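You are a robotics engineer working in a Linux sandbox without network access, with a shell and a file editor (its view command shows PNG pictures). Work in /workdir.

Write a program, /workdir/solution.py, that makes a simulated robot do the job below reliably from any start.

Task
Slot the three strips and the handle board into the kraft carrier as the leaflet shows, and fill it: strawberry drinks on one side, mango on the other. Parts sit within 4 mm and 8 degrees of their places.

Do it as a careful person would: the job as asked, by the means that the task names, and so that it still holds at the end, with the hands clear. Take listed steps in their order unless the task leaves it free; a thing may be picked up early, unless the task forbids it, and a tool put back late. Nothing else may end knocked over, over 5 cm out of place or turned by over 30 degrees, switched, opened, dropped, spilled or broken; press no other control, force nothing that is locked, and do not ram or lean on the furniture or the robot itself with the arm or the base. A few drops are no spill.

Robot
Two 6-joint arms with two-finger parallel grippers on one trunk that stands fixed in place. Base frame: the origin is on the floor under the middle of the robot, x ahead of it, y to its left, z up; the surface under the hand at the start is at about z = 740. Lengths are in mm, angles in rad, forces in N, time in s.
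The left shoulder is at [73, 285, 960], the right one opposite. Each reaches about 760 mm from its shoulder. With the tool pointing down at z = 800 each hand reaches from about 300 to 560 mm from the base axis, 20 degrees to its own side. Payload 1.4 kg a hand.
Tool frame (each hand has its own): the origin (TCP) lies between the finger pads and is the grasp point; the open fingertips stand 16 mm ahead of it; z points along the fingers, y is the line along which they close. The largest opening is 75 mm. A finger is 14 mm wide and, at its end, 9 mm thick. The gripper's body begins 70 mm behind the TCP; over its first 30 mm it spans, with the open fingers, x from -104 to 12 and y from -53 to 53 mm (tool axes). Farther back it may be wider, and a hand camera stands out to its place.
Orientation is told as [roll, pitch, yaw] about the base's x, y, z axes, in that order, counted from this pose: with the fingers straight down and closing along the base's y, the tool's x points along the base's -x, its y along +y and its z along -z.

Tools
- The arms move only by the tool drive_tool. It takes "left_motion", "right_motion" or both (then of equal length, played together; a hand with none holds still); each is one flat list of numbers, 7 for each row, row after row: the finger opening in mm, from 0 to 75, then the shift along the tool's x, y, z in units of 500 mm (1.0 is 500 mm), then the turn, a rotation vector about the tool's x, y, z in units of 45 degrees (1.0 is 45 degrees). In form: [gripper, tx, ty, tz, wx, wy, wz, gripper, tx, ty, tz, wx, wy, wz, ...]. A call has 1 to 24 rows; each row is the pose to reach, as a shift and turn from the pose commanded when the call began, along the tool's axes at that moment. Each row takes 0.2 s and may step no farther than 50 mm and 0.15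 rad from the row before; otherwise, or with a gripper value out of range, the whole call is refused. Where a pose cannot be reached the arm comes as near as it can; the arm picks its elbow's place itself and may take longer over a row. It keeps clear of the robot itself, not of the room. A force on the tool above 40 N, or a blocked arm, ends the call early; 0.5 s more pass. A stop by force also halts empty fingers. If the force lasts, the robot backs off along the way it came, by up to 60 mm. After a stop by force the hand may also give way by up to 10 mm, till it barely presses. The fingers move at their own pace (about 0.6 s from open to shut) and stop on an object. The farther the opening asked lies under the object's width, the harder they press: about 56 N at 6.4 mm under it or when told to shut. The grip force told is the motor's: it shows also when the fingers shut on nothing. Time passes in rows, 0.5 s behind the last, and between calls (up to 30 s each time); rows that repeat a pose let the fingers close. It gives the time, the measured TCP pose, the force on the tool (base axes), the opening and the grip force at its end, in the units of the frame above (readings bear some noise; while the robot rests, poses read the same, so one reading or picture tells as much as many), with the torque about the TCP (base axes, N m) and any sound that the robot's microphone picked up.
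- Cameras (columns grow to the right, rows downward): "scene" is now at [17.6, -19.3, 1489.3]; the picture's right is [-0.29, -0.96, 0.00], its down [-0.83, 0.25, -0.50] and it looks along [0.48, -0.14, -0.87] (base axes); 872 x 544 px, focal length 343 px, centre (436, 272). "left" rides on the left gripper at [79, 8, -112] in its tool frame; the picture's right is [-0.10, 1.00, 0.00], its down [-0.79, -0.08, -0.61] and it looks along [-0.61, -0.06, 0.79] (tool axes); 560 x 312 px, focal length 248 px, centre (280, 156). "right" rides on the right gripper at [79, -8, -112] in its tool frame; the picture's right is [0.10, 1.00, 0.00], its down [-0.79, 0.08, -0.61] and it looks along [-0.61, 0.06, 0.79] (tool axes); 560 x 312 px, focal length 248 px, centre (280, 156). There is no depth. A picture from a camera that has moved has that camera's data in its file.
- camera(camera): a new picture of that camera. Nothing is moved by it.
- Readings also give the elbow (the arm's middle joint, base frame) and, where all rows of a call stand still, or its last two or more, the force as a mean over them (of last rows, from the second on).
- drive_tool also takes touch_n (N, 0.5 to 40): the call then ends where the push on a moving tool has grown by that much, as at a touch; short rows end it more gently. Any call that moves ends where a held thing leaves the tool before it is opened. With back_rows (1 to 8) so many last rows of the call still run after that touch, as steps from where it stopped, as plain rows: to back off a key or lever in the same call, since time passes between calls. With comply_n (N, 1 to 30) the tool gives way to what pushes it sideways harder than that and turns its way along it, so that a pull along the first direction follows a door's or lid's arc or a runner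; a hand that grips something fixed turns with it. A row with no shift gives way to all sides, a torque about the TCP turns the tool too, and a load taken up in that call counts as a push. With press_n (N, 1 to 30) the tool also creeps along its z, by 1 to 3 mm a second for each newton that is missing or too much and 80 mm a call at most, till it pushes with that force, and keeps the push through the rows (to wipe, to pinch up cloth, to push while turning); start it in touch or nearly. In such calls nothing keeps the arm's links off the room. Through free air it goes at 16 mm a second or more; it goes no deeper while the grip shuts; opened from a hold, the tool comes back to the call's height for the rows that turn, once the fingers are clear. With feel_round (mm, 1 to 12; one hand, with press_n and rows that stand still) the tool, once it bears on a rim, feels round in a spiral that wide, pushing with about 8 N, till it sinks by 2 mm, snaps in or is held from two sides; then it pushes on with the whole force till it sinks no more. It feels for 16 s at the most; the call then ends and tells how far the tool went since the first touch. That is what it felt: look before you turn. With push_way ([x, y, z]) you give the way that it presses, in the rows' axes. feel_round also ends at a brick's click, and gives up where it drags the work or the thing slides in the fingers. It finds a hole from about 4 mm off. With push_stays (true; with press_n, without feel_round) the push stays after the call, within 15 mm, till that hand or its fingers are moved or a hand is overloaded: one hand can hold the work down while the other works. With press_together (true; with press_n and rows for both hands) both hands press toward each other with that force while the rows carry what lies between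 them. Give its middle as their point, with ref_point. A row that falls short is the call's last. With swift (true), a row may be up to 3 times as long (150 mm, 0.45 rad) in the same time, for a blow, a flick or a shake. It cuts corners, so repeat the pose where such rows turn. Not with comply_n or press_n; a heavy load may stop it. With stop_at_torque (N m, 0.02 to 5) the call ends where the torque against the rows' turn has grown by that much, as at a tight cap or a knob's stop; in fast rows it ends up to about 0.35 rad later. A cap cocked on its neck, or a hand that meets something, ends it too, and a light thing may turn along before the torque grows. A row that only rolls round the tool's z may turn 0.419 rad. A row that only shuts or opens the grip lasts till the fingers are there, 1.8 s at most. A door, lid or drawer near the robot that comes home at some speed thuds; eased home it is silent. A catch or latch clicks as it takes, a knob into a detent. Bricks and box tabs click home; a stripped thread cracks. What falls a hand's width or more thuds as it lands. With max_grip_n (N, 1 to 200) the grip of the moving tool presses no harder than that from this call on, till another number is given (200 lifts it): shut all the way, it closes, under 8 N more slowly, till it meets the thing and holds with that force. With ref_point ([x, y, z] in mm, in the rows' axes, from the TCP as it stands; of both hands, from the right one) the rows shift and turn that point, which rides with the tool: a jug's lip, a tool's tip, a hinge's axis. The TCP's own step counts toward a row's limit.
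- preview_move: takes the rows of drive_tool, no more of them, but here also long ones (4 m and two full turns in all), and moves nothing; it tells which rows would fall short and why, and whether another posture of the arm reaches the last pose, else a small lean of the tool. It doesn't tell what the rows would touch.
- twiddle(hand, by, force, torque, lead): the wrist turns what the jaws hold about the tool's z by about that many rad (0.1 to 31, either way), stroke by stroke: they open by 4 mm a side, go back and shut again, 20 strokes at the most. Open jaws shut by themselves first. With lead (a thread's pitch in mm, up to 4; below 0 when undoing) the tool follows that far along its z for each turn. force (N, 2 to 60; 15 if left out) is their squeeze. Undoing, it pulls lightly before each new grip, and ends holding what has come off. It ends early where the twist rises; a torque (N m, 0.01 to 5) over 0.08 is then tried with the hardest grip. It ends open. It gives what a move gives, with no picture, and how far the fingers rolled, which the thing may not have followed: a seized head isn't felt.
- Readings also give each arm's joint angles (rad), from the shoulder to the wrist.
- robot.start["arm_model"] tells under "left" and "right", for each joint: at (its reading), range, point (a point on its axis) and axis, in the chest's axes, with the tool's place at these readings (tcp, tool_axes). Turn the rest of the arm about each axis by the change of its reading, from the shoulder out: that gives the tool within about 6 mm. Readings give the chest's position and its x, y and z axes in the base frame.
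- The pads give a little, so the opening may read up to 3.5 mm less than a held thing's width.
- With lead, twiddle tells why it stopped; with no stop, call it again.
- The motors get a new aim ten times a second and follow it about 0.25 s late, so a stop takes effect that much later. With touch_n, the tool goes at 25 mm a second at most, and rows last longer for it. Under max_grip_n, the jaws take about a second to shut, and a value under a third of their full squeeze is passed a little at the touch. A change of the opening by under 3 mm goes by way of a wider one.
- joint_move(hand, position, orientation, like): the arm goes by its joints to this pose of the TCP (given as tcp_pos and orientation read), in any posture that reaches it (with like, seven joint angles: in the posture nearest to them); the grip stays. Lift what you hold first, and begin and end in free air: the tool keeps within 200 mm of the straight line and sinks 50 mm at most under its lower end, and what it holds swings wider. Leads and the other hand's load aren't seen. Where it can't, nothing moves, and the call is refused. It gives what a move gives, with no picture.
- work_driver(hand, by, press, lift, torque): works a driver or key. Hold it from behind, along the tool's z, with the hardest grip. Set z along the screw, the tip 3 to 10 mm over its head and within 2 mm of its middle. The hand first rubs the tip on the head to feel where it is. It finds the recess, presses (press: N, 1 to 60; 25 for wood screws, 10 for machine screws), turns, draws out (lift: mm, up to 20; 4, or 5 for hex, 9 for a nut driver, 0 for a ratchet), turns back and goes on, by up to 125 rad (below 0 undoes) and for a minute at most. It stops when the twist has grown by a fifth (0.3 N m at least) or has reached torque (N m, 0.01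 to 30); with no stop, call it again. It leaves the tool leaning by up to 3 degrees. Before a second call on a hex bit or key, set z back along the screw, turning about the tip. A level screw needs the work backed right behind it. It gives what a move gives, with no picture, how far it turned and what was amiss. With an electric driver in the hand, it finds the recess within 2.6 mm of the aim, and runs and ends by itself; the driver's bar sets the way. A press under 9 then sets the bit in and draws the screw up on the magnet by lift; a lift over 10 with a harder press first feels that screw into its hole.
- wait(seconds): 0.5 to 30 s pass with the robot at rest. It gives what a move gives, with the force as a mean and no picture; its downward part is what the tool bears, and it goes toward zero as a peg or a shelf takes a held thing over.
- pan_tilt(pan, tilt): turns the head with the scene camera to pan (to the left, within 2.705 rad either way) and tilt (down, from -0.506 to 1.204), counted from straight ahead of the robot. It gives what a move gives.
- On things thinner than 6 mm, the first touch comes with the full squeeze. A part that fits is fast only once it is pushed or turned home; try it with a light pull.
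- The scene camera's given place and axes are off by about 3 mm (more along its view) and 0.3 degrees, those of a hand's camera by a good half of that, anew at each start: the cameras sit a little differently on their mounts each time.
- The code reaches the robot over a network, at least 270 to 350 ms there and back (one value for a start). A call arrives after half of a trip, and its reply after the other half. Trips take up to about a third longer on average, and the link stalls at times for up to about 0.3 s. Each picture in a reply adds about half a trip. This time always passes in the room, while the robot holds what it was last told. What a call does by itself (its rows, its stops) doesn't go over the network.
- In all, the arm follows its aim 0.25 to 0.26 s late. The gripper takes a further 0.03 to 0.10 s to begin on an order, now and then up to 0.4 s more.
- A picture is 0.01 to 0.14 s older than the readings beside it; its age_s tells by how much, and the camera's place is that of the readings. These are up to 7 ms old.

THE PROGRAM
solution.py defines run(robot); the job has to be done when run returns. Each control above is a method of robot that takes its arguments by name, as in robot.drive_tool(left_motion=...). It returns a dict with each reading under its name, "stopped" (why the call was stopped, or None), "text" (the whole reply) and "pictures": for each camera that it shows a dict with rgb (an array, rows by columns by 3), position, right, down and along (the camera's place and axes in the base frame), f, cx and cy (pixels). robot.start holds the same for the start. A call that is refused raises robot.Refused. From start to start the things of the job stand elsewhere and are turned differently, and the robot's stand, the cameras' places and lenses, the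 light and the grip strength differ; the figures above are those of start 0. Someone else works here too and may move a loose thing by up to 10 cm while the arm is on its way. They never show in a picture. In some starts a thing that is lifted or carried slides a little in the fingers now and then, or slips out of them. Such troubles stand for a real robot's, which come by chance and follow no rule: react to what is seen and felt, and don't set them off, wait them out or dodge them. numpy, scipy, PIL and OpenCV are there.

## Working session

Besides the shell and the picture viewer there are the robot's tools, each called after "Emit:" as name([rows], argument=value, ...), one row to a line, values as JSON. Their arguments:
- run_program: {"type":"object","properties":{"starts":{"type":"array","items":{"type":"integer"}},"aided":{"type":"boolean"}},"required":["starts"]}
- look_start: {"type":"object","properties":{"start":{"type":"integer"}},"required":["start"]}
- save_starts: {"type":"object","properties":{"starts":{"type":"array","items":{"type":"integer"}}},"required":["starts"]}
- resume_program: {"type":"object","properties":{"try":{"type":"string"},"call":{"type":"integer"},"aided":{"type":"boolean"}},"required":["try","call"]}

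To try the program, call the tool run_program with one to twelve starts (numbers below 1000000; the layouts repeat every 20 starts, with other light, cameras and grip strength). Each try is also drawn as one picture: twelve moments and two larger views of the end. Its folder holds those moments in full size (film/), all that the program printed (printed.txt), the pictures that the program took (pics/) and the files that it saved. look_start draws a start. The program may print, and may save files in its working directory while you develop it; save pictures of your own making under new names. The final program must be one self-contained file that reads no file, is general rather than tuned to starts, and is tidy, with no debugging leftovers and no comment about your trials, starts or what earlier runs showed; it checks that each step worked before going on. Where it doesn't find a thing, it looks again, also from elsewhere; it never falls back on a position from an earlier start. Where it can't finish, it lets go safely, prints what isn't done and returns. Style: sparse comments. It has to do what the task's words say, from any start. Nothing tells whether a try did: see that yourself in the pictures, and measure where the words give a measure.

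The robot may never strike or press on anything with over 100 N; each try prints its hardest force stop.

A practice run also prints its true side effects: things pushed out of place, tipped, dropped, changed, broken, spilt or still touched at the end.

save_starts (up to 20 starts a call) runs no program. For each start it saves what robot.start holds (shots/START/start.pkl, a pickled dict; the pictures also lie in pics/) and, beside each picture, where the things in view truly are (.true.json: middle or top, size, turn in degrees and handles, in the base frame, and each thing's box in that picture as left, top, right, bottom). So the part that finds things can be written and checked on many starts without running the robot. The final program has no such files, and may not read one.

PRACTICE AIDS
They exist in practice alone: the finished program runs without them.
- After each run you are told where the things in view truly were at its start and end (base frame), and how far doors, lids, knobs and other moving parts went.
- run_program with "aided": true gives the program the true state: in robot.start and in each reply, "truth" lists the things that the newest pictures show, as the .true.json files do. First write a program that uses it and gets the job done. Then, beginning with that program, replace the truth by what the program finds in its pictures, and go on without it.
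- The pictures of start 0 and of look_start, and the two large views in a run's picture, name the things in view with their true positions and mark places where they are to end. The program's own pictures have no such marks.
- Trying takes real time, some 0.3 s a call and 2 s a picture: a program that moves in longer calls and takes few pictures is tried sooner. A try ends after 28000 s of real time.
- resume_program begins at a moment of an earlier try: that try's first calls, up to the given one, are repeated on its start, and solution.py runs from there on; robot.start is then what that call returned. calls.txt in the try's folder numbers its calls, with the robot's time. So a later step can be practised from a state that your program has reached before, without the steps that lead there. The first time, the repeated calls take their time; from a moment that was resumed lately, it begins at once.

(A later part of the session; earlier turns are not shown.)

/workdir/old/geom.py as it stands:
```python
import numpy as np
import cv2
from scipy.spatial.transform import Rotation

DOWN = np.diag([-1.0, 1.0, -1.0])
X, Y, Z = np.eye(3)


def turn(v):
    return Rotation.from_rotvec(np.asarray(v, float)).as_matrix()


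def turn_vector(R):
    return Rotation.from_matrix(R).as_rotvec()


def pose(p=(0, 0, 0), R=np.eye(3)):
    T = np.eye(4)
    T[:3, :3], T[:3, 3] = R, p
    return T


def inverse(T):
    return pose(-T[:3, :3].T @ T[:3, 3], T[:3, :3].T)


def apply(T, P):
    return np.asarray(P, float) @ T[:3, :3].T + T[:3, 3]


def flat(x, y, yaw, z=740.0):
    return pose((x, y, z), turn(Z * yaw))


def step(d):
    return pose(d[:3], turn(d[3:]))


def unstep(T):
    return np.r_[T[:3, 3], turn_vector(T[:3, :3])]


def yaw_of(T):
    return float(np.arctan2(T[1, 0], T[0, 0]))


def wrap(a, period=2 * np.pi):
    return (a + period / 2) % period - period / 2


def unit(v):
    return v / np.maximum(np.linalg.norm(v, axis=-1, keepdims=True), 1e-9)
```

```bash
cd /workdir && cat src/head.py src/geom.py src/chain.py src/arm.py
```

```text
"""Builds the drinks carrier (three strips, the handle board) and fills it with strawberry and mango drinks.

Things are found by fitting their edges to the pictures. A Kalman filter ties these fits to the arms' joint
readings, so that every part can be lined up by eye before it is lowered. Lengths are in mm, angles in rad.
"""
import heapq
from collections import namedtuple
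from functools import cached_property

import cv2
import numpy as np
from scipy.optimize import linear_sum_assignment
from scipy.spatial.transform import Rotation

TABLE, CLUTTER = 740.0, 845.0
CARD, FLOOR, RIM = 2.5, 4.0, 50.0
SLOTS_X = (-43.0, 0.0, 43.0)
CELLS_X, CELLS_Y = (-65.2, -21.5, 21.5, 65.2), 22.0
RACK_Y = (-45.0, 0.0, 45.0)
NEAR, FAR = (150, -560), (720, 400)
FLAVOURS = ('strawberry', 'mango')
STATES = 160
DOWN = np.diag([-1.0, 1.0, -1.0])
X, Y, Z = np.eye(3)


class Trouble(Exception):
    pass


def turn(v):
    return Rotation.from_rotvec(np.asarray(v, float)).as_matrix()


def turn_vector(R):
    return Rotation.from_matrix(R).as_rotvec()


def pose(p=(0, 0, 0), R=np.eye(3)):
    T = np.zeros((np.shape(p)[:-1] or np.shape(R)[:-2]) + (4, 4))
    T[..., :3, :3], T[..., :3, 3], T[..., 3, 3] = R, p, 1
    return T


def vector(x, y, z):
    return np.stack(np.broadcast_arrays(x, y, z), -1)


def inverse(T):
    return pose(-T[:3, :3].T @ T[:3, 3], T[:3, :3].T)


def apply(T, P):
    return np.asarray(P, float) @ T[:3, :3].T + T[:3, 3]


def flat(x, y, yaw, z=TABLE):
    return pose((x, y, z), turn(Z * yaw))


def step(d):
    return pose(d[:3], turn(d[3:]))


def unstep(T):
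    return np.r_[T[:3, 3], turn_vector(T[:3, :3])]


def yaw_of(T):
    return float(np.arctan2(T[1, 0], T[0, 0]))


def wrap(a, period=2 * np.pi):
    return (a + period / 2) % period - period / 2


def unit(v):
    return v / np.maximum(np.linalg.norm(v, axis=-1, keepdims=True), 1e-9)


def raised(T, height):
    return pose(vector(0, 0, height)) @ T


def spun(angle):
    return pose(R=turn(vector(0, 0, angle)))


def hand_pose(p, yaw, tilt=0.0, roll=0.0):
    """Fingers down and closing across the heading yaw; tilt points them forward along it."""
    return pose(p, Rotation.from_euler('ZYX', vector(yaw, -tilt, roll)).as_matrix() @ DOWN)


class Chain:
    """Kinematics of one arm, for many postures at once."""

    def __init__(self, start, hand):
        model = start['arm_model'][hand]
        self.used = [i for i, a in enumerate(model['axis']) if np.linalg.norm(a) > .5]
        chest = pose(start['chest position'], Rotation.from_matrix(np.transpose(start['chest axes'])).as_matrix())
        self.at = np.array(model['at'])[self.used]
        self.low, self.high = np.array(model['range'])[self.used].T
        self.points = apply(chest, np.array(model['point'])[self.used])
        self.axes = unit(np.array(model['axis'])[self.used]) @ chest[:3, :3].T
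        self.tool = chest @ pose(model['tcp'], Rotation.from_matrix(np.transpose(model['tool_axes'])).as_matrix())

    def frames(self, q):
        """Tool poses, and a point on and the direction of each joint's axis."""
        q = np.atleast_2d(q)
        T, points, axes = np.tile(np.eye(4), (len(q), 1, 1)), [], []
        for p, a, angle in zip(self.points, self.axes, (q - self.at).T):
            points.append(T[:, :3, :3] @ p + T[:, :3, 3])
            axes.append(T[:, :3, :3] @ a)
            K = np.cross(np.eye(3), a)
            S = np.tile(np.eye(4), (len(q), 1, 1))
            S[:, :3, :3] += np.sin(angle)[:, None, None] * K + (1 - np.cos(angle))[:, None, None] * (K @ K)
            S[:, :3, 3] = p - S[:, :3, :3] @ p
            T = T @ S
        return T @ self.tool, np.stack(points, 1), np.stack(axes, 1)

    def forward(self, q):
        return self.frames(q)[0][0]

    def solve(self, goals, seed=None, offset=0.0):
        """Joint angles for the poses, and how far inside the joints' ranges each lies (below 0: out of reach)."""
        goals = np.reshape(goals, (-1, 4, 4))
        if seed is None:
            q = np.tile([0, .6, 1.3, 1.0, np.pi / 2, 0], (len(goals), 1))
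            way = goals[:, :3, 3] - 170 * goals[:, :3, 2] - 44 * goals[:, :3, 0] - self.points[0]
            bearing = np.arctan2(way[:, 1], way[:, 0])
            q[:, 0] = bearing * self.axes[0, 2]
            q[:, 5] = wrap(np.arctan2(-goals[:, 0, 1], goals[:, 1, 1]) - bearing) * -self.axes[0, 2]
        else:
            q = np.array(np.broadcast_to(seed, (len(goals), 6)))
        for _ in range(30):
            T, points, axes = self.frames(q)
            miss = np.c_[goals[:, :3, 3] - T[:, :3, 3],
                         200 * turn_vector(goals[:, :3, :3] @ T[:, :3, :3].transpose(0, 2, 1))]
            if np.abs(miss).max() < .01:
                break
            Jt = np.concatenate([np.cross(axes, T[:, None, :3, 3] - points), 200 * axes], 2)
            d = np.linalg.solve(Jt @ Jt.transpose(0, 2, 1) + 30 * np.eye(6), Jt @ miss[..., None])[..., 0]
            q = np.clip(q + d / np.maximum(1, np.abs(d).max(1, keepdims=True) / .4), self.low - .1, self.high + .1)
            q[:, 2] = np.maximum(q[:, 2], .32)
        read = q - offset
        room = np.minimum(np.minimum(read - self.low, self.high - read).min(1), (read[:, 2] - .4) / 2)
        return q, np.where(np.abs(miss).max(1) < .3, room, -1)


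class Arm:
    """One arm: where its hand truly is, and moves that make up for the friction in its joints."""
    OFFSET, PLAY = np.array([22, 18, 18, 32, 30, 50]) * 1e-3, np.array([2, 3, 3, 3, 3, 4]) * 1e-3
    GUARD = guard_balls()

    def __init__(self, robot, belief, hand):
        self.robot, self.belief, self.hand = robot, belief, hand
        self.side = 1 if hand == 'left' else -1
        self.chain, self.grip, self.ahead = Chain(robot.start, hand), 75.0, []
        self.load, self.span, self.setbacks = None, 0.0, 0
        self.rest = hand_pose((235, 410 * self.side, 985), .4 * self.side, .1)
        self.offset = belief.reserve(self.OFFSET)
        self.play, self.lash = belief.reserve(self.PLAY), belief.reserve([.003])[0]
        self.friction = np.ones(6)
        self.read, self.flank, self.cached = np.array(robot.start[hand + '_joint angles'])[self.chain.used], 0.0, None
        self.note(robot.start)
        self.aim = self.read.copy()
        self.mount = inverse(self.chain.forward(self.read)) @ camera_pose(robot.start['pictures'][hand])
        self.camera, self.fingers = Body(belief), Body(belief)
        self.fingers.put(np.eye(4), 0, self)
        self.camera.put(self.mount, spread_of(1.5, 1.5, 1.8, .17, .17, .17), self)

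    @property
    def q(self):
        x = self.belief.x
        return self.read + x[self.offset] + x[self.play] - np.eye(6)[0] * x[self.lash] * self.flank

    def bearing(self, T):
        return np.arctan2(*(T[:3, 3] - self.chain.points[0])[1::-1])

    def as_read(self, q):
        return np.asarray(q) - self.belief.x[self.offset]

    def frames(self):
        q = self.q
        if self.cached is None or (self.cached[0] != q).any():
            self.cached = q, [part[0] for part in self.chain.frames(q)]
        return self.cached[1]

    @property
    def T(self):
        return self.frames()[0]

    def jacobian(self):
        T, points, axes = self.frames()
        joints = np.vstack([(np.cross(axes, T[:3, 3] - points) @ T[:3, :3]).T, (axes @ T[:3, :3]).T])
        J = np.zeros((6, STATES))
        J[:, self.offset] = J[:, self.play] = joints
        J[:, self.lash] = -joints[:, 0] * self.flank
        return J

    def bulk(self, q):
        """Balls (x, y, z, radius) round the links and the hand, for each posture."""
        T, points, _ = self.chain.frames(q)
        links = [points[:, i] + (points[:, i + 1] - points[:, i]) * t
                 for i, n in enumerate((1, 4, 4, 1, 1)) for t in np.arange(n) / n]
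        hand = carried(T, hand_bulk(self.width))
        return np.concatenate([np.dstack([np.stack(links, 1), np.full((len(T), len(links)), 48)]), hand], 1)

    def unsettle(self, amount):
        """Forgets part of what is known of the joints' play."""
        keep, belief = np.exp(-.5 * amount ** 2), self.belief
        belief.x[self.play] *= keep
        belief.P[self.play] *= keep
        belief.P[:, self.play] *= keep
        belief.P[self.play, self.play] += (1 - keep ** 2) * self.PLAY ** 2

    def doubt(self, share):
        self.belief.P[self.offset, self.offset] += (share * self.OFFSET) ** 2

    def note_pose(self, T):
        read = self.chain.solve(T, self.read)[0][0]
        moved, self.read = read - self.read, read
        self.flank = np.clip(self.flank + moved[0] / .0035, -1, 1)
        self.unsettle(np.linalg.norm(moved) / .5 + min(.2, 40 * np.abs(moved).max()))

    def note(self, reply):
        R = Rotation.from_euler('xyz', reply[self.hand + '_orientation']).as_matrix()
        self.note_pose(pose(reply[self.hand + '_tcp_pos'], R @ DOWN))
        self.width, self.lift = reply[self.hand + '_gripper_width'], reply[self.hand + '_wrist_force'][2]

    def leeway(self, q):
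        """How much nearer to the robot's own body the hand may come, for each posture."""
        T, points, _ = self.chain.frames(self.as_read(q))
        balls = carried(T, self.GUARD)
        trunk = gap(TRUNK, np.eye(4), balls[..., :3].reshape(-1, 3)).reshape(len(T), -1)
        shoulder = np.linalg.norm(balls[..., :3] - points[:, 1:2], axis=2) - 42
        return (np.minimum(trunk, shoulder) - balls[..., 3]).min(1)

    def solve(self, goals):
        """True joint angles for the poses, and the room that is left to the joints' limits and the robot's body."""
        q, room = self.chain.solve(goals, offset=self.belief.x[self.offset])
        room[room > 0] = np.minimum(room[room > 0], (self.leeway(q)[room > 0] - 2) / 70)
        return q, room

    def send(self, aims, **options):
        """Commands rows of joint angles; returns whether they ran through."""
        for first in range(0, len(aims), 24):
            part, back = aims[first:first + 24], inverse(self.chain.forward(self.aim))
            rows = [[self.grip, *unstep(back @ T) / np.repeat([500, np.pi / 4], 3)] for T in self.chain.frames(part)[0]]
            reply = self.robot.drive_tool(**{self.hand + '_motion': np.ravel(rows).tolist()}, **options)
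            self.note(reply)
            self.aim = part[-1].copy()
            if reply['stopped'] or 'out of reach' in reply['text']:
                self.aim = self.read.copy()
                return False
        return True

    def paced(self, aims):
        """The same rows, with more put in wherever a step is too long for one row."""
        aims = np.vstack([self.aim, aims])
        T, out = self.chain.frames(aims)[0], []
        for a, b, A, B in zip(aims, aims[1:], T, T[1:]):
            d = unstep(inverse(A) @ B)
            n = int(max(np.linalg.norm(d[:3]) / 45, np.linalg.norm(d[3:]) / .14)) + 1
            out.append(np.linspace(a, b, n + 1)[1:])
        return np.vstack(out)

    def band(self, q):
        """How far each joint stays behind its aim; the shoulder's friction grows with the arm's reach."""
        T, points, _ = self.chain.frames(q)
        reach = np.linalg.norm((T[0, :3, 3] - 130 * T[0, :3, 2] - points[0, 1])[:2])
        return self.friction * np.array([4, .039 * max(reach, 170), 7.3, 5, 7.5, 7.5]) * 1e-3

    def follow(self, path, free=True, **options):
        """Runs along true joint angles; each joint's aim leads it by its dead band."""
        start, lash, x = self.read, abs(self.belief.x[self.lash]), self.belief.x
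        last, way, aims, band = self.q, np.zeros(6), [], self.band(path[-1])
        rest = start + np.clip(self.aim - start, -band, band)
        for q in path:
            moving = np.abs(q - last) > .0009
            last, way = np.where(moving, q, last), np.where(moving, np.sign(q - last), way)
            aim = last - x[self.offset] - x[self.play] + way * (band + np.eye(6)[0] * lash)
            aims.append(np.where(way == 0, rest, aim))
        if not self.send(self.paced(aims), **options):
            return False
        if free:
            lead = self.aim - self.read
            ran = (np.abs(self.read - start) > .003) & (way != 0)
            miss = np.where(ran, lead - way * band, lead - np.clip(lead, -1.3 * band, 1.3 * band))
            small = np.clip(miss, -.005, .005)
            self.aim -= miss - .7 * small
            self.friction = np.clip(self.friction + .06 * way * small * ran / band, .7, 1.5)
        return True

    def slide(self, goal, pace=25.0, **options):
        """Moves the hand along a straight line, pace mm to the row."""
        T = self.T
        d = unstep(inverse(T) @ goal)
        rows = int(max(np.linalg.norm(d[:3]) / pace, np.linalg.norm(d[3:]) / .08)) + 1
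        t = np.linspace(0, 1, rows + 1 + (rows > 1))[1:]
        poses = np.array([T @ step(d * s) for s in .5 * t + .25 * (1 - np.cos(np.pi * t))])
        return self.follow(self.chain.solve(poses, self.q)[0], **options)

    def miss(self, goal, point=(0, 0, 0), rise=1.0):
        """How far the point of the hand, and things 40 mm round it, are from the goal; height counts rise times."""
        shift = (apply(goal, point) - apply(self.T, point)) * (1, 1, rise)
        return np.hypot(np.linalg.norm(shift), 40 * np.linalg.norm(turn_vector(goal[:3, :3].T @ self.T[:3, :3])))

    def settle(self, goal, within, point=(0, 0, 0), rise=1.0):
        """Brings the hand to the goal as nearly as it goes; returns whether nothing held it up."""
        for _ in range(4):
            if self.miss(goal, point, rise) < within:
                break
            if not self.slide(goal) or self.lift > 4.5 and self.T[2, 3] > goal[2, 3] + 2.5:
                return False
        return True

    def jaws(self, opening, **options):
        self.grip = float(opening)
        self.send(self.aim[None], **options)

    def holding(self):
        return max(self.span - 6, .45) < self.width < self.span + max(2.5, min(40 - self.span, self.span / 2))
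```

```bash
cd /workdir && cat src/plan.py
```

```text
TILTS, SWINGS = np.radians(np.arange(-14, 57, 7)), np.radians(np.arange(-105, 106, 15))
USELESS = -50.0


def heading(T):
    """Which way a hand faces."""
    return np.arctan2(-T[0, 1], T[1, 1])


def backed(T, height):
    """Poses of the hand drawn back upward, within the plane of its pads."""
    out, y = np.array(T), T[..., :3, 1]
    out[..., :3, 3] += height * unit(Z - y * y[..., 2:])
    return out


def span(shape, grip):
    """How wide a part is between the fingers."""
    if shape is BOTTLE:
        return 24.8 if grip[2, 3] > 70 else 38.4
    return CARD if abs(grip[1, 1]) > .7 else 54.0


def opening(width):
    """How far the fingers open on their way to a part that is so wide."""
    return width + (19.5 if width == CARD else 13 if 30 < width < 50 else 17)


def fall(T, width):
    """How much higher than T the hand has to let go, so that its fingers stay off the table."""
    balls = carried(T[None], hand_balls(opening(width)))[0]
    return np.clip(TABLE - (balls[:, 2] - balls[:, 3]).min(), 0, 14)


def cap_grip(tilt):
    """The hand's pose on a bottle's cap, with the fingertips just clear of its shoulder."""
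    overlap = np.maximum((7.2 - 7 * np.abs(np.sin(tilt))) / np.cos(tilt), 3)
    return hand_pose((0, 0, 81.7), 0, tilt) @ pose(vector(1, 0, overlap - 14.5))


def top_grips(shape, places=None):
    """Grips on a card's top edge, and how well each is liked."""
    height, usual = (51, (10,)) if shape is STRIP else (106, (-35, -18, 0, 15))
    flip, tilt, along = np.reshape(np.meshgrid((0, np.pi), np.arange(-10, 71, 5), places or usual), (3, -1))
    liking = -abs(tilt - 12) / 10 - np.maximum(tilt - 45, 0) / 5 - abs(along) / 25
    return spun(flip) @ hand_pose(vector(along, 0, height), 0, np.radians(tilt)), liking


def bottle_holds(draw):
    """Random grips on a bottle's cap, from which it can go straight to its place, and round its body."""
    yield spun(draw(0, 2 * np.pi)) @ cap_grip(draw(TILTS[0], TILTS[-1])), 6
    yield spun(draw(0, 2 * np.pi)) @ hand_pose(Z * 50, 0, draw(.87, 1.0)) @ pose(Z * -3), -2
    for _ in range(3):
        height, tilt, back = draw(8, 56), draw(.7, 2.5), draw(3, 9)
        grips = spun(draw(0, 2 * np.pi)) @ hand_pose(vector(0, 0, height), 0, tilt * np.sign(draw(-1, 1)))
        yield grips @ pose(vector(0, 0, -back)), -6 - abs(height - 40) / 7 - 3 * abs(tilt - np.pi / 2) - back / 2


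def card_holds(shape, draw):
    """Random pinches of a card's top, ends and foot, square or askew, and grips across it for when it lies flat."""
    end, flip = shape.lines[..., 0].max(), lambda: spun(np.pi * (draw(0, 1) < .5))
    side, along, tilt = np.sign(draw(-1, 1)), draw(8, 28), draw(-.2, 1.2)
    top = (side * along, shape.lines[..., 2].max() - 2.5, tilt, 6 - 5 * abs(tilt - .2) - along / 25)
    ends = (side * (end - 3), draw(14, 40), draw(-.9, .9) - side * np.pi / 2, -1)
    for x, z, tilt, liking in (top, ends, (draw(-30, 30), 3, np.pi + draw(-.6, .6), -1)):
        skew = draw(-.6, .6) * (draw(0, 1) < .7)
        grips = flip() @ hand_pose(vector(x, 0, z), 0, tilt) @ pose(Z * 6, turn(vector(skew, 0, 0))) @ pose(Z * -6)
        yield grips, liking - 10 * abs(skew)
    along, tilt, depth = draw(16, 34) if shape is STRIP else draw(68, 77), draw(-.3, .5), np.maximum(draw(-10, 6), -.5)
    inward = draw(0, 1) < .4
    across = pose(vector(along * side, 0, 27), turn(X * np.pi / 2))
    across = across @ hand_pose(vector(0, 0, -depth), np.pi * ((side < 0) ^ inward))
    grips = flip() @ across @ pose(vector(0, 0, -5 * abs(tilt)), turn(vector(0, -tilt, 0))) @ pose(Z * -15)
    yield grips, np.minimum(depth, 3) - 10 * abs(tilt) - 4 - 9 * inward


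class Planner(Scout):
    """Chooses hands, grips and places. Grips are poses of the hand in the part's frame."""

    def __init__(self, robot):
        super().__init__(robot)
        self.cell, self.troubles, self.snags = None, 0, []

    def rate(self, arm, poses, rise, width, but=()):
        """How good each pose of the hand is, by its room to the joints' limits and to the things.

        Poses like those that have failed count less, and after a trouble chance has a say too.
        """
        q, room = arm.solve(np.concatenate([poses, backed(poses, rise)]))
        room, value = room.reshape(2, -1).min(0), np.full(len(poses), -99.0)
        good = np.flatnonzero(room > .02)
        if len(good):
            free = self.clearance(arm, q[good], width, but)[:, 0]
            value[good] = np.where(free > 1, 25 * np.minimum(room[good], .2) + .4 * np.minimum(free, 10), -99)
        for snag in self.snags:
            value -= 8 * (np.linalg.norm((poses - snag)[:, :3] * (1, 1, 1, 1 / 40), axis=(1, 2)) < .8)
        return value + self.random.normal(0, .3 * min(self.troubles, 4), len(value))

    def rate_seats(self, arm, part, seats, grips):
        """How good each seat is with each grip."""
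        if not seats:
            return np.full((1, len(grips)), -99.0)
        poses = np.array([self.carrier.T @ seat @ G for seat in seats for G in grips])
        width, but = (34, [part]) if part.shape is BOTTLE else (12, [part, self.carrier, *self.strips])
        return self.rate(arm, poses, 68, width, but).reshape(len(seats), -1)

    def plan_card(self, card):
        """The worth of the best way to take an upright card straight to its place, the hand for it and its grip.

        A card has play in its slot, so a hand that can hardly reach it may lean a little.
        """
        grips, liking = top_grips(card.shape)
        options, pinches = [], grips[:, :3, 3] + 8 * grips[:, :3, 2]
        for arm in self.arms:
            onward = liking + self.rate_seats(arm, card, self.open_seats(card), grips).max(0)
            for lean in (0, -4, 4, -8, 8):
                leant = pose(pinches, turn(X * np.radians(lean))) @ pose(-pinches) @ grips
                value = onward + self.rate(arm, card.T @ leant, 30, 22, [card]) - abs(lean) / 2
                options.append((value.max(), arm, leant[value.argmax()]))
        return max(options, key=lambda option: option[0])

    def plan_rescue(self, part, T, least=USELESS):
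        """The same for getting any hold of a part that lies or leans at T, with grips liked at least so well."""
        count, dislike, steepest = (2000, 12, .38) if part.shape is BOTTLE else (800, 2, .85)
        options, draw = [(-99, None, None)], lambda low, high: self.random.uniform(low, high, count)
        for grips, liking in bottle_holds(draw) if part.shape is BOTTLE else card_holds(part.shape, draw):
            poses = T @ grips
            slant = np.abs(poses[:, 2, 1])
            liking = liking - dislike * slant
            k = np.flatnonzero((poses[:, 2, 2] < -.5) & (slant < steepest) & (liking > least))
            for arm in self.arms if len(k) else ():
                value = self.rate(arm, poses[k], 40, opening(span(part.shape, grips[0])), [part]) + liking[k]
                options.append((value.max(), arm, grips[k[value.argmax()]]))
        return max(options, key=lambda option: option[0])

    def cap_grips(self, T, rise, width, but):
        """For each hand and tilt, how good the best heading is for holding a bottle at T, and that grip."""
        worths, best = [], []
        for arm in self.arms:
            grips = spun(arm.bearing(T) - yaw_of(T) + SWINGS) @ cap_grip(TILTS)[:, None]
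            value = self.rate(arm, T @ grips.reshape(-1, 4, 4), rise, width, but).reshape(len(TILTS), -1)
            value -= .5 * np.abs(SWINGS) + 2 * np.abs(TILTS - .25)[:, None]
            worths.append(value.max(1))
            best.append(grips[np.arange(len(TILTS)), value.argmax(1)])
        return np.concatenate(worths), np.concatenate(best)

    def plan_bottle(self, bottles):
        """Which of these upright bottles of one flavour to take next, the hand for it and its grip; or None."""
        cells = self.open_seats(bottles[0])
        if not cells:
            return None
        picks = [self.cap_grips(b.T, 50, 42, [b]) for b in bottles]
        places = [self.cap_grips(self.carrier.T @ cell, 70, 34, bottles)[0] for cell in cells]
        total = np.array([[pick[0] + place for place in places] for pick in picks])
        i, j = max(zip(*linear_sum_assignment(-total.max(2))), key=lambda pair: total[pair].max())
        k = total[i, j].argmax()
        if total[i, j, k] < USELESS:
            i, k = np.unravel_index(np.argmax([pick[0] for pick in picks]), (len(picks), 2 * len(TILTS)))
        self.cell = cells[j]
        return (bottles[i], self.arms[k // len(TILTS)], picks[i][1][k]) if picks[i][0][k] > USELESS else None

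    def plan_any(self, part):
        value, arm, grip = (-99, None, None) if part.shape is BOTTLE or fallen(part) else self.plan_card(part)
        if value < USELESS:
            value, arm, grip = self.plan_rescue(part, part.T)
        return (part, arm, grip) if value > USELESS else None

    def choices(self):
        """Plans for the next part, the most pressing first: what lies in the carrier, the cards, the drinks."""
        waiting = [part for part in self.parts if not self.seated(part)]
        yield from (self.plan_any(part) for part in waiting if part.known and part.parent is self.carrier)
        if waiting[0].shape is not BOTTLE:
            cards = [part for part in waiting if part.known and self.due(part)]
            yield from map(self.plan_any, sorted(cards, key=fallen))
            return
        for bottles in self.bottles.values():
            bottles = [b for b in bottles if b.known and b in waiting]
            if not all(map(fallen, bottles)):
                yield self.plan_bottle([b for b in bottles if not fallen(b)])
            yield from map(self.plan_any, bottles)

    def due(self, part):
        return all(map(self.seated, {STRIP: [], BOARD: self.strips, BOTTLE: self.cards}[part.shape]))

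    def plan_seat(self, arm):
        """The seat for what the hand holds, as it now sits in the fingers; or None."""
        part, seats, grip, liking = arm.load, self.open_seats(arm.load), inverse(arm.load.local), 0
        if not seats or not self.due(part) or grip[2, 3] < 2 * part.shape.middle[2] - 14:
            return None
        if part.shape is BOTTLE:
            ahead = arm.bearing(self.carrier.T) - yaw_of(self.carrier.T) - heading(grip)
            swings, meant = np.radians(np.arange(-110, 111, 5)), seats[0] if self.cell is None else self.cell
            liking = np.ravel([-.5 * np.abs(swings) - 20 * (not np.allclose(cell, meant)) for cell in seats])
            seats = [cell @ spun(ahead + a) for cell in seats for a in swings]
        value = self.rate_seats(arm, part, seats, [grip])[:, 0] + liking
        return seats[value.argmax()] if value.max() > USELESS else None

    def clear_spots(self, view, radius):
        """Spots on the table with nothing but its bare top round them."""
        spots, disc = grid((240, -420), (540, 320), 12.0), grid((-4, -4), (4, 4), 1) / 4
        disc = np.pad(radius * disc[np.linalg.norm(disc, axis=1) <= 1], ((0, 0), (0, 1)))
        spots = spots[lookup(view, view.tints['table'], on_table(spots)[:, None] + disc).min(1) > .3]
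        for shape, T in self.standing([arm.load for arm in self.arms]):
            spots = spots[gap(shape, T, on_table(spots, 15)) > radius + 6]
        return spots

    def onward(self, part, T, cells):
        """How well a part could be taken on from the pose T; cells tells how each cap grip suits the carrier."""
        if T[2, 2] < .9:
            return self.plan_rescue(part, T, -4 if part.shape is BOTTLE else USELESS)[0]
        return 30 + (self.cap_grips(T, 50, 42, [part])[0] + cells).max() if part.shape is BOTTLE else -15

    def plan_rest(self, arm):
        """A pose on the table for what the hand holds, from which it can best be taken on; or None."""
        part, grip, options, cells = arm.load, inverse(arm.load.local), [(-200, None)], np.full(2 * len(TILTS), -20)
        if part.shape is BOTTLE:
            rests = [pose(R=turn(Y * a)) @ spun(-heading(grip)) for a in (0, np.pi / 2, -np.pi / 2)]
            for cell in self.open_seats(part):
                cells = np.maximum(cells, self.cap_grips(self.carrier.T @ cell, 70, 34, [part])[0])
        else:
            rests = [pose(R=turn(X * a)) for a in (0, np.pi / 2, -np.pi / 2)]
        view = self.survey()
        for rest in rests:
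            spots = self.clear_spots(view, 28 if part.shape is BOTTLE and rest[2, 2] > .9 else part.shape.radius)
            if (rest @ grip)[2, 2] > -.4 or not len(spots):
                continue
            rest = pose(np.r_[-apply(rest, part.shape.middle)[:2], part.shape.depth(rest[None, :3, :3])]) @ rest
            spots = self.random.choice(spots, 1200)
            poses = pose(on_table(spots)) @ spun(self.random.uniform(-np.pi, np.pi, len(spots))) @ rest
            hands = raised(poses @ grip, 2 + fall(poses[0] @ grip, arm.span))
            value = self.rate(arm, hands, 50, opening(arm.span), [part])
            value -= np.linalg.norm(spots - (350, 0), axis=1) / 150
            options += [(value[k] + self.onward(part, poses[k], cells), poses[k])
                        for k in np.argsort(-value)[:150:5] if value[k] > USELESS]
        return max(options, key=lambda option: option[0])[1]

    def plan_hand_over(self, giver):
        """A pose in the open for the card that the hand holds, and the other hand's grip on its top edge; or None."""
        card, taker, held = giver.load, self.other(giver), inverse(giver.load.local)
        grips, value = top_grips(card.shape, (-24, -12, 12, 22) if card.shape is STRIP else None)
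        between = apart(carried(grips, hand_balls(22)), carried(held[None], hand_balls(giver.span)))
        value += np.maximum(self.rate_seats(taker, card, self.open_seats(card), grips).max(0), -20)
        value += .4 * np.minimum(between, 40) - 99 * (between < 20)
        options = [(USELESS, None)]
        for k in np.argsort(-value)[:12:2]:
            R = Rotation.from_quat(self.random.normal(size=(8000, 4))).as_matrix()
            poses = pose(self.random.uniform((290, -90, 930), (410, 90, 1010), (8000, 3)) - R @ card.shape.middle, R)
            mine, its = (poses @ held)[:, :3, 2], (poses @ grips[k])[:, :3, 2]
            poses = poses[(np.maximum(mine[:, 2], its[:, 2]) < -.2) & ((its - mine)[:, 1] * giver.side > 0)]
            if value[k] < USELESS or not len(poses):
                continue
            given, room = giver.solve(poses @ held)
            worth = value[k] + 25 * np.minimum(room, .25) - 99 * (room < .08)
            for distance, need in ((0, 12), (100, self.MARGIN + 28)):
                q, room = taker.solve(poses @ grips[k] @ pose(Z * -distance))
                bulks = [np.delete(arm.bulk(arm.as_read(at)), np.s_[15:21] if distance == 0 else [], 1)[:, 3:]
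                         for arm, at in ((giver, given), (taker, q))]
                worth += 12 * np.minimum(room, .25) - 99 * ((room < .08) | (apart(*bulks) < need))
            options.append((worth.max(), (poses[worth.argmax()], grips[k])))
        return max(options, key=lambda option: option[0])[1]
```

```bash
cd /workdir && cat src/job.py
```

```text
STAGES = {STRIP: (50, 40, 32, 12, -2), BOARD: (58, 40, 30, 20, 10, -2), BOTTLE: (59, 48, 38, 20, -1)}


class Job(Planner):
    """The handling: every step is checked, and a Trouble leads to a new look at the whole table."""

    def pick(self, part, arm, grip):
        holder = part.parent
        arm.span = span(part.shape, grip)
        arm.grip = opening(arm.span)
        self.travel(arm, self.headroom(arm, part.T @ grip, 30, 55, backed))
        for height in (16, 0):
            view = self.arrive(arm) if height else self.look(arm)
            self.see(view, holder or part)
            if holder and part.shape is BOTTLE:
                self.see(view, part)
            self.take_in(view, [holder or part])
            goal = backed(part.T @ grip, height)
            if not arm.settle(goal, 2.5 if height else 1.3) or arm.miss(goal) > 6 + height / 4:
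                self.snags.append(part.T @ grip)
                raise Trouble('the hand does not get to a part')
        if arm.span > 50:
            arm.slide(part.T @ grip @ pose(Z * 4), free=False)
        arm.jaws(0)
        if not (arm.holding() or arm.span == CARD < arm.width):
            self.snags.append(part.T @ grip)
            part.known = False
            raise Trouble('the fingers missed a part')
        self.take(arm, part)
        above = self.headroom(arm, arm.T, 25, 75)
        if arm.slide(above, 12):
            arm.settle(above, 14)
        self.check_load(arm)
        self.see_load(self.look(arm), part)

    def take(self, arm, part):
        """Notes that the part now rides in the fingers; a pinched card is squared up between their pads."""
        part.hand_to(arm)
        arm.load, arm.setbacks, L = part, 0, part.local
        if arm.span == CARD:
            R = turn(np.cross(L[:3, 1], Y * np.sign(L[1, 1]))) @ L[:3, :3]
            pinch = inverse(L)[:3, 3] * (1, 0, 1)
            part.local, skew = pose(-R @ pinch, R), 1 + 10 * np.linalg.norm(L[::2, 1]) ** 2
            part.loosen(spread_of(.4 * skew, 20, .4 * skew, 20, .6 * skew, 20, about=pose(pinch)))
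            part.tie(arm, part.local, sigmas(99, .15, 99, .25, 99, .25))
        else:
            spin = 0 if part.shape is BOTTLE else 1.5
            part.loosen(spread_of(1, 1, .5, 1.5, 1.5, spin, about=pose(apply(inverse(L), Z * 8))))
        arm.unsettle(.5)

    def watch(self, arm, part, seat):
        """Has the other hand look at the part and the carrier from the side; returns that hand in a list, if it can."""
        other, rim = self.other(arm), np.c_[rectangle(100, 80), np.full(4, RIM)]
        points = np.vstack([apply(part.T, part.shape.lines[::5, 0]), apply(self.carrier.T, rim)])
        alike = [] if part.shape is BOTTLE else [(block_shape(178, 91, RIM), self.carrier.T)]
        worth = lambda view: self.sharpness(view, part, alike) + .5 * self.sharpness(view, self.carrier)
        arm.ahead = arm.chain.solve([self.aim(part, seat, height) for height in (0, 45)], arm.q)[0]
        T = self.viewpoint(other, points, worth, (200, 380), stay=not self.troubles)
        arm.ahead = []
        if T is None:
            self.park(other)
            return []
        if other.miss(T) > 1:
            self.travel(other, T)
        self.sight(part, [self.arrive(other)])
        return [other]

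    def unsure(self, part):
        """The doubt in where the part's foot is over the carrier."""
        J = part.against(self.carrier)[:2]
        return np.sqrt(np.linalg.eigvalsh(J @ self.belief.P @ J.T)[-1])

    def sight(self, part, views):
        seen = [self.see(view, self.carrier) for view in views]
        for view in views:
            self.see_load(view, part)
        return any(seen)

    def aim(self, part, seat, height, aside=0.0):
        return self.carrier.T @ pose((0, aside * np.sign(seat[1, 3]), height)) @ seat @ inverse(part.local)

    def off(self, part, seat):
        return unstep(inverse(self.carrier.T @ seat) @ part.T)

    def line_up(self, arm, part, seat, height, eyes):
        within = 1.3 if part.shape is BOTTLE else .9
        for _ in range(4):
            arm.settle(self.aim(part, seat, height), within, point=part.local[:3, 3], rise=.3)
            self.check_load(arm)
            if not self.sight(part, [self.look(eye) for eye in eyes]):
                raise Trouble('no camera sees the carrier')
            d = self.off(part, seat)
            if np.abs(d[:2]).max() < 1.3 * within and np.abs(d[3:]).max() < .025 * within:
                break

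    def lower(self, arm, part, seat, heights):
        """Lowers the part from stage to stage; returns whether nothing held it up."""
        for height in heights:
            for _ in range(2):
                ran = arm.slide(self.aim(part, seat, height), 5, free=False)
                self.check_load(arm)
                if not ran:
                    return False
                if self.off(part, seat)[2] < max(height + 3, 1.8):
                    break
            else:
                return self.off(part, seat)[2] < 7
        return True

    def approach(self, arm, part, seat):
        """The pose over the seat to come to first: high, and clear of what stands in the carrier."""
        hover, asides = STAGES[part.shape][0], (10, 20, 30) if part.shape is BOTTLE else (0,)
        shifts = np.array([(hover + up, aside) for up in range(6, 60, 8) for aside in asides])
        poses = np.array([self.aim(part, seat, *shift) for shift in shifts])
        q, room = arm.solve(poses)
        value = np.minimum(self.clearance(arm, q)[:, 0], 16) + shifts @ (.1, -.1) + 100 * np.minimum(room, .06)
        return poses[(value - 99 * (room < 0)).argmax()]

    def jostle(self):
        self.carrier.loosen(NUDGED)
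        for part in self.whole(self.carrier)[1][1:]:
            part.loosen(spread_of(.1, .1, 0, .5, 0, 0))

    def insert(self, arm, part, seat):
        """Puts the part into its seat; returns the hands whose cameras watched."""
        hover, *stages = STAGES[part.shape]
        self.travel(arm, self.approach(arm, part, seat))
        blind = not self.sight(part, [self.arrive(arm)])
        if blind:
            self.watch(arm, part, seat)
        arm.slide(self.aim(part, seat, hover + 6, 4), 15)
        self.check_load(arm)
        eyes, target = [arm], seat
        if blind or part.shape is not BOTTLE or self.unsure(part) > 1.2:
            eyes += self.watch(arm, part, seat)
        for _ in range(5):
            self.line_up(arm, part, target, hover, eyes)
            done = self.lower(arm, part, target, stages)
            self.jostle()
            if done:
                self.sight(part, [self.look(eyes[-1])])
                if np.abs(self.off(part, seat)[:3]).max() < 8:
                    return eyes
            if part.shape is BOTTLE:  # its label may catch on the side that it is pressed against
                target = seat @ pose(np.r_[self.random.normal(-1.2 * unit(self.off(part, seat)[:2]), .4), 0])
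            part.loosen(spread_of(.3, .1, .5, .2, 1, .2, about=inverse(part.local)))
            arm.slide(raised(arm.T, hover - self.off(part, seat)[2]), 8, free=False)
            self.check_load(arm)
            self.sight(part, [self.look(eye) for eye in eyes])
        raise Trouble('a part would not go in')

    def let_go(self, arm, wider):
        arm.slide(arm.T, free=False)
        arm.jaws(arm.span + wider)
        arm.load = None
        arm.unsettle(.5)

    def release(self, arm, part, seat, eyes):
        self.let_go(arm, 9.2 if part.shape is BOTTLE else 11.5)
        play = spread_of(.8, .8, .5, 1, 1, .01) if part.shape is BOTTLE else spread_of(.6, .25, 1, .7, .7, .3)
        part.put(seat, play, self.carrier)
        self.jostle()
        arm.slide(self.headroom(arm, arm.T, 30, 60), 12)
        view = self.look(eyes[-1])
        self.see(view, self.carrier)
        if self.measure(view, part, .42, spread_of(1, 1, 8, 2, 3, .01)) is False:
            part.known = False
            raise Trouble('a part is not in its place')

    def set_aside(self, arm):
        """Puts what the hand holds down on a bare spot, so that it can be taken with another grip."""
        part, T = arm.load, self.plan_rest(arm)
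        if T is None:
            raise Trouble('there is no spot to put a part down on')
        self.travel(arm, raised(T @ inverse(part.local), 50))
        view = self.arrive(arm)
        self.take_in(view)
        self.see_load(view, part)
        short = fall(T @ inverse(part.local), arm.span)
        for height in (8, -2):
            arm.slide(raised(T @ inverse(part.local), height + short), 8, free=height > 0)
            self.check_load(arm)
        self.let_go(arm, opening(arm.span) - arm.span)
        if fallen(part):
            part.put(raised(part.T, -short), anyhow(part, 2, 2))
        else:
            self.set_down(part, part.T)
            part.known = part.shape is BOTTLE
        arm.slide(self.headroom(arm, arm.T, 30, 70), 12)

    def hand_over(self, giver, T, grip):
        """Holds the card out at T, where the other hand takes it with that grip."""
        card, taker = giver.load, self.other(giver)
        self.park(taker)
        self.travel(giver, T @ inverse(card.local))
        taker.span, taker.grip = CARD, 22.0
        self.travel(taker, card.T @ grip @ pose(Z * -100))
        for distance in (55, 22, 0):
            self.check_load(giver)
            for arm in self.arms:
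                self.see_load(self.look(arm), card)
            goal = card.T @ grip @ pose(Z * -distance)
            if taker.miss(goal) > 80:
                raise Trouble('the hands do not get to each other')
            taker.settle(goal, 1.3 + distance / 20)
        if taker.miss(card.T @ grip) > 5:
            taker.slide(taker.T @ pose(Z * -50))
            raise Trouble('the hands do not get to each other')
        taker.jaws(0)
        if not taker.holding():
            raise Trouble('the fingers missed a part')
        self.take(taker, card)
        self.let_go(giver, 17)
        giver.slide(giver.T @ pose(Z * -70), 15)
        self.check_load(taker)
        self.see_load(self.look(taker), card)

    def deliver(self, arm):
        """Takes what the hand holds to its place or, where that grip won't do, a step nearer to it."""
        part, seat = arm.load, self.plan_seat(arm) if arm.setbacks < 3 else None
        if seat is not None:
            self.release(arm, part, seat, self.insert(arm, part, seat))
        elif part.shape is not BOTTLE and self.due(part) and arm.setbacks < 5 and (plan := self.plan_hand_over(arm)):
            self.hand_over(arm, *plan)
        else:
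            self.set_aside(arm)

    def advance(self):
        """Does the next step of the job; returns False when none is left."""
        holding = [arm for arm in self.arms if arm.load]
        if holding:
            self.deliver(holding[0])
        elif all(map(self.seated, self.parts)):
            return False
        elif plan := next(filter(None, self.choices()), None):
            self.pick(*plan)
        else:
            raise Trouble('the next part is not to be seen, or out of reach')
        return True

    def withdraw(self, arm):
        """Takes the hand straight up out of whatever it was doing."""
        arm.ahead = []
        arm.jaws(arm.grip)
        if arm.load and not arm.holding():
            arm.load.hand_to(None)
            arm.load.known, arm.load = False, None
        if not arm.load and arm.grip == 0:
            arm.jaws(min(arm.span + 12, 75))
        if arm.T[2, 3] < CLUTTER + 60:
            above = self.headroom(arm, arm.T, 10, np.clip(CLUTTER + 30 - arm.T[2, 3], 70, 130))
            if arm.slide(above, 12):
                arm.settle(above, 8)

    def take_stock(self):
        for arm in self.arms:
            self.withdraw(arm)
            if self.troubles % 3 == 2 and arm in self.calibrated:
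                arm.doubt(.2)
                self.calibrated.remove(arm)
        if self.troubles > 1:
            self.turn_head()
        view = self.survey()
        self.find_holders()
        for arm in self.arms[::-1]:
            if arm not in self.calibrated:
                self.calibrate(arm)
        for part in self.parts:
            if not part.known:
                self.find_part(part, view)
        self.clutter = Clutter(view, self.standing())

    def work(self):
        """Goes through the job, taking stock of the table at first, after any trouble and at the end."""
        steps, most, fresh_look = 0, 0, True
        while self.troubles < 9 and steps < 30:
            try:
                if fresh_look:
                    self.take_stock()
                known = [part for part in self.parts if part.known]
                if self.advance():
                    fresh_look = not all(part.known for part in known)
                elif fresh_look:
                    return
                else:
                    fresh_look = True
            except (Trouble, self.robot.Refused, ValueError) as trouble:
                print('Looking again:', trouble)
                self.troubles, fresh_look = self.troubles + 1, True
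                for arm in self.arms:
                    arm.setbacks += 1
            steps, done = steps + 1, sum(map(self.seated, self.parts))
            if done > most:
                self.troubles, self.snags, steps, most = 0, [], 0, done

    def finish(self):
        """Leaves the hands empty and clear, and tells what is not done."""
        for arm in self.arms:
            try:
                self.withdraw(arm)
                if arm.load:
                    self.set_aside(arm)
                self.park(arm)
            except (Trouble, self.robot.Refused):
                if arm.load:
                    arm.slide(raised(arm.T, TABLE - arm.T[2, 3]), 5, free=False, touch_n=10)
                    self.let_go(arm, 17)
                    self.withdraw(arm)
        names = {STRIP: 'a strip', BOARD: 'the handle board', BOTTLE: 'a {} drink'}
        undone = [names[part.shape].format(self.colours[part]) for part in self.parts if not self.seated(part)]
        print('Not in place: ' + ', '.join(undone) if undone else 'The carrier is built and filled.')


def run(robot):
    job = Job(robot)
    try:
        job.work()
    finally:
        job.finish()
```

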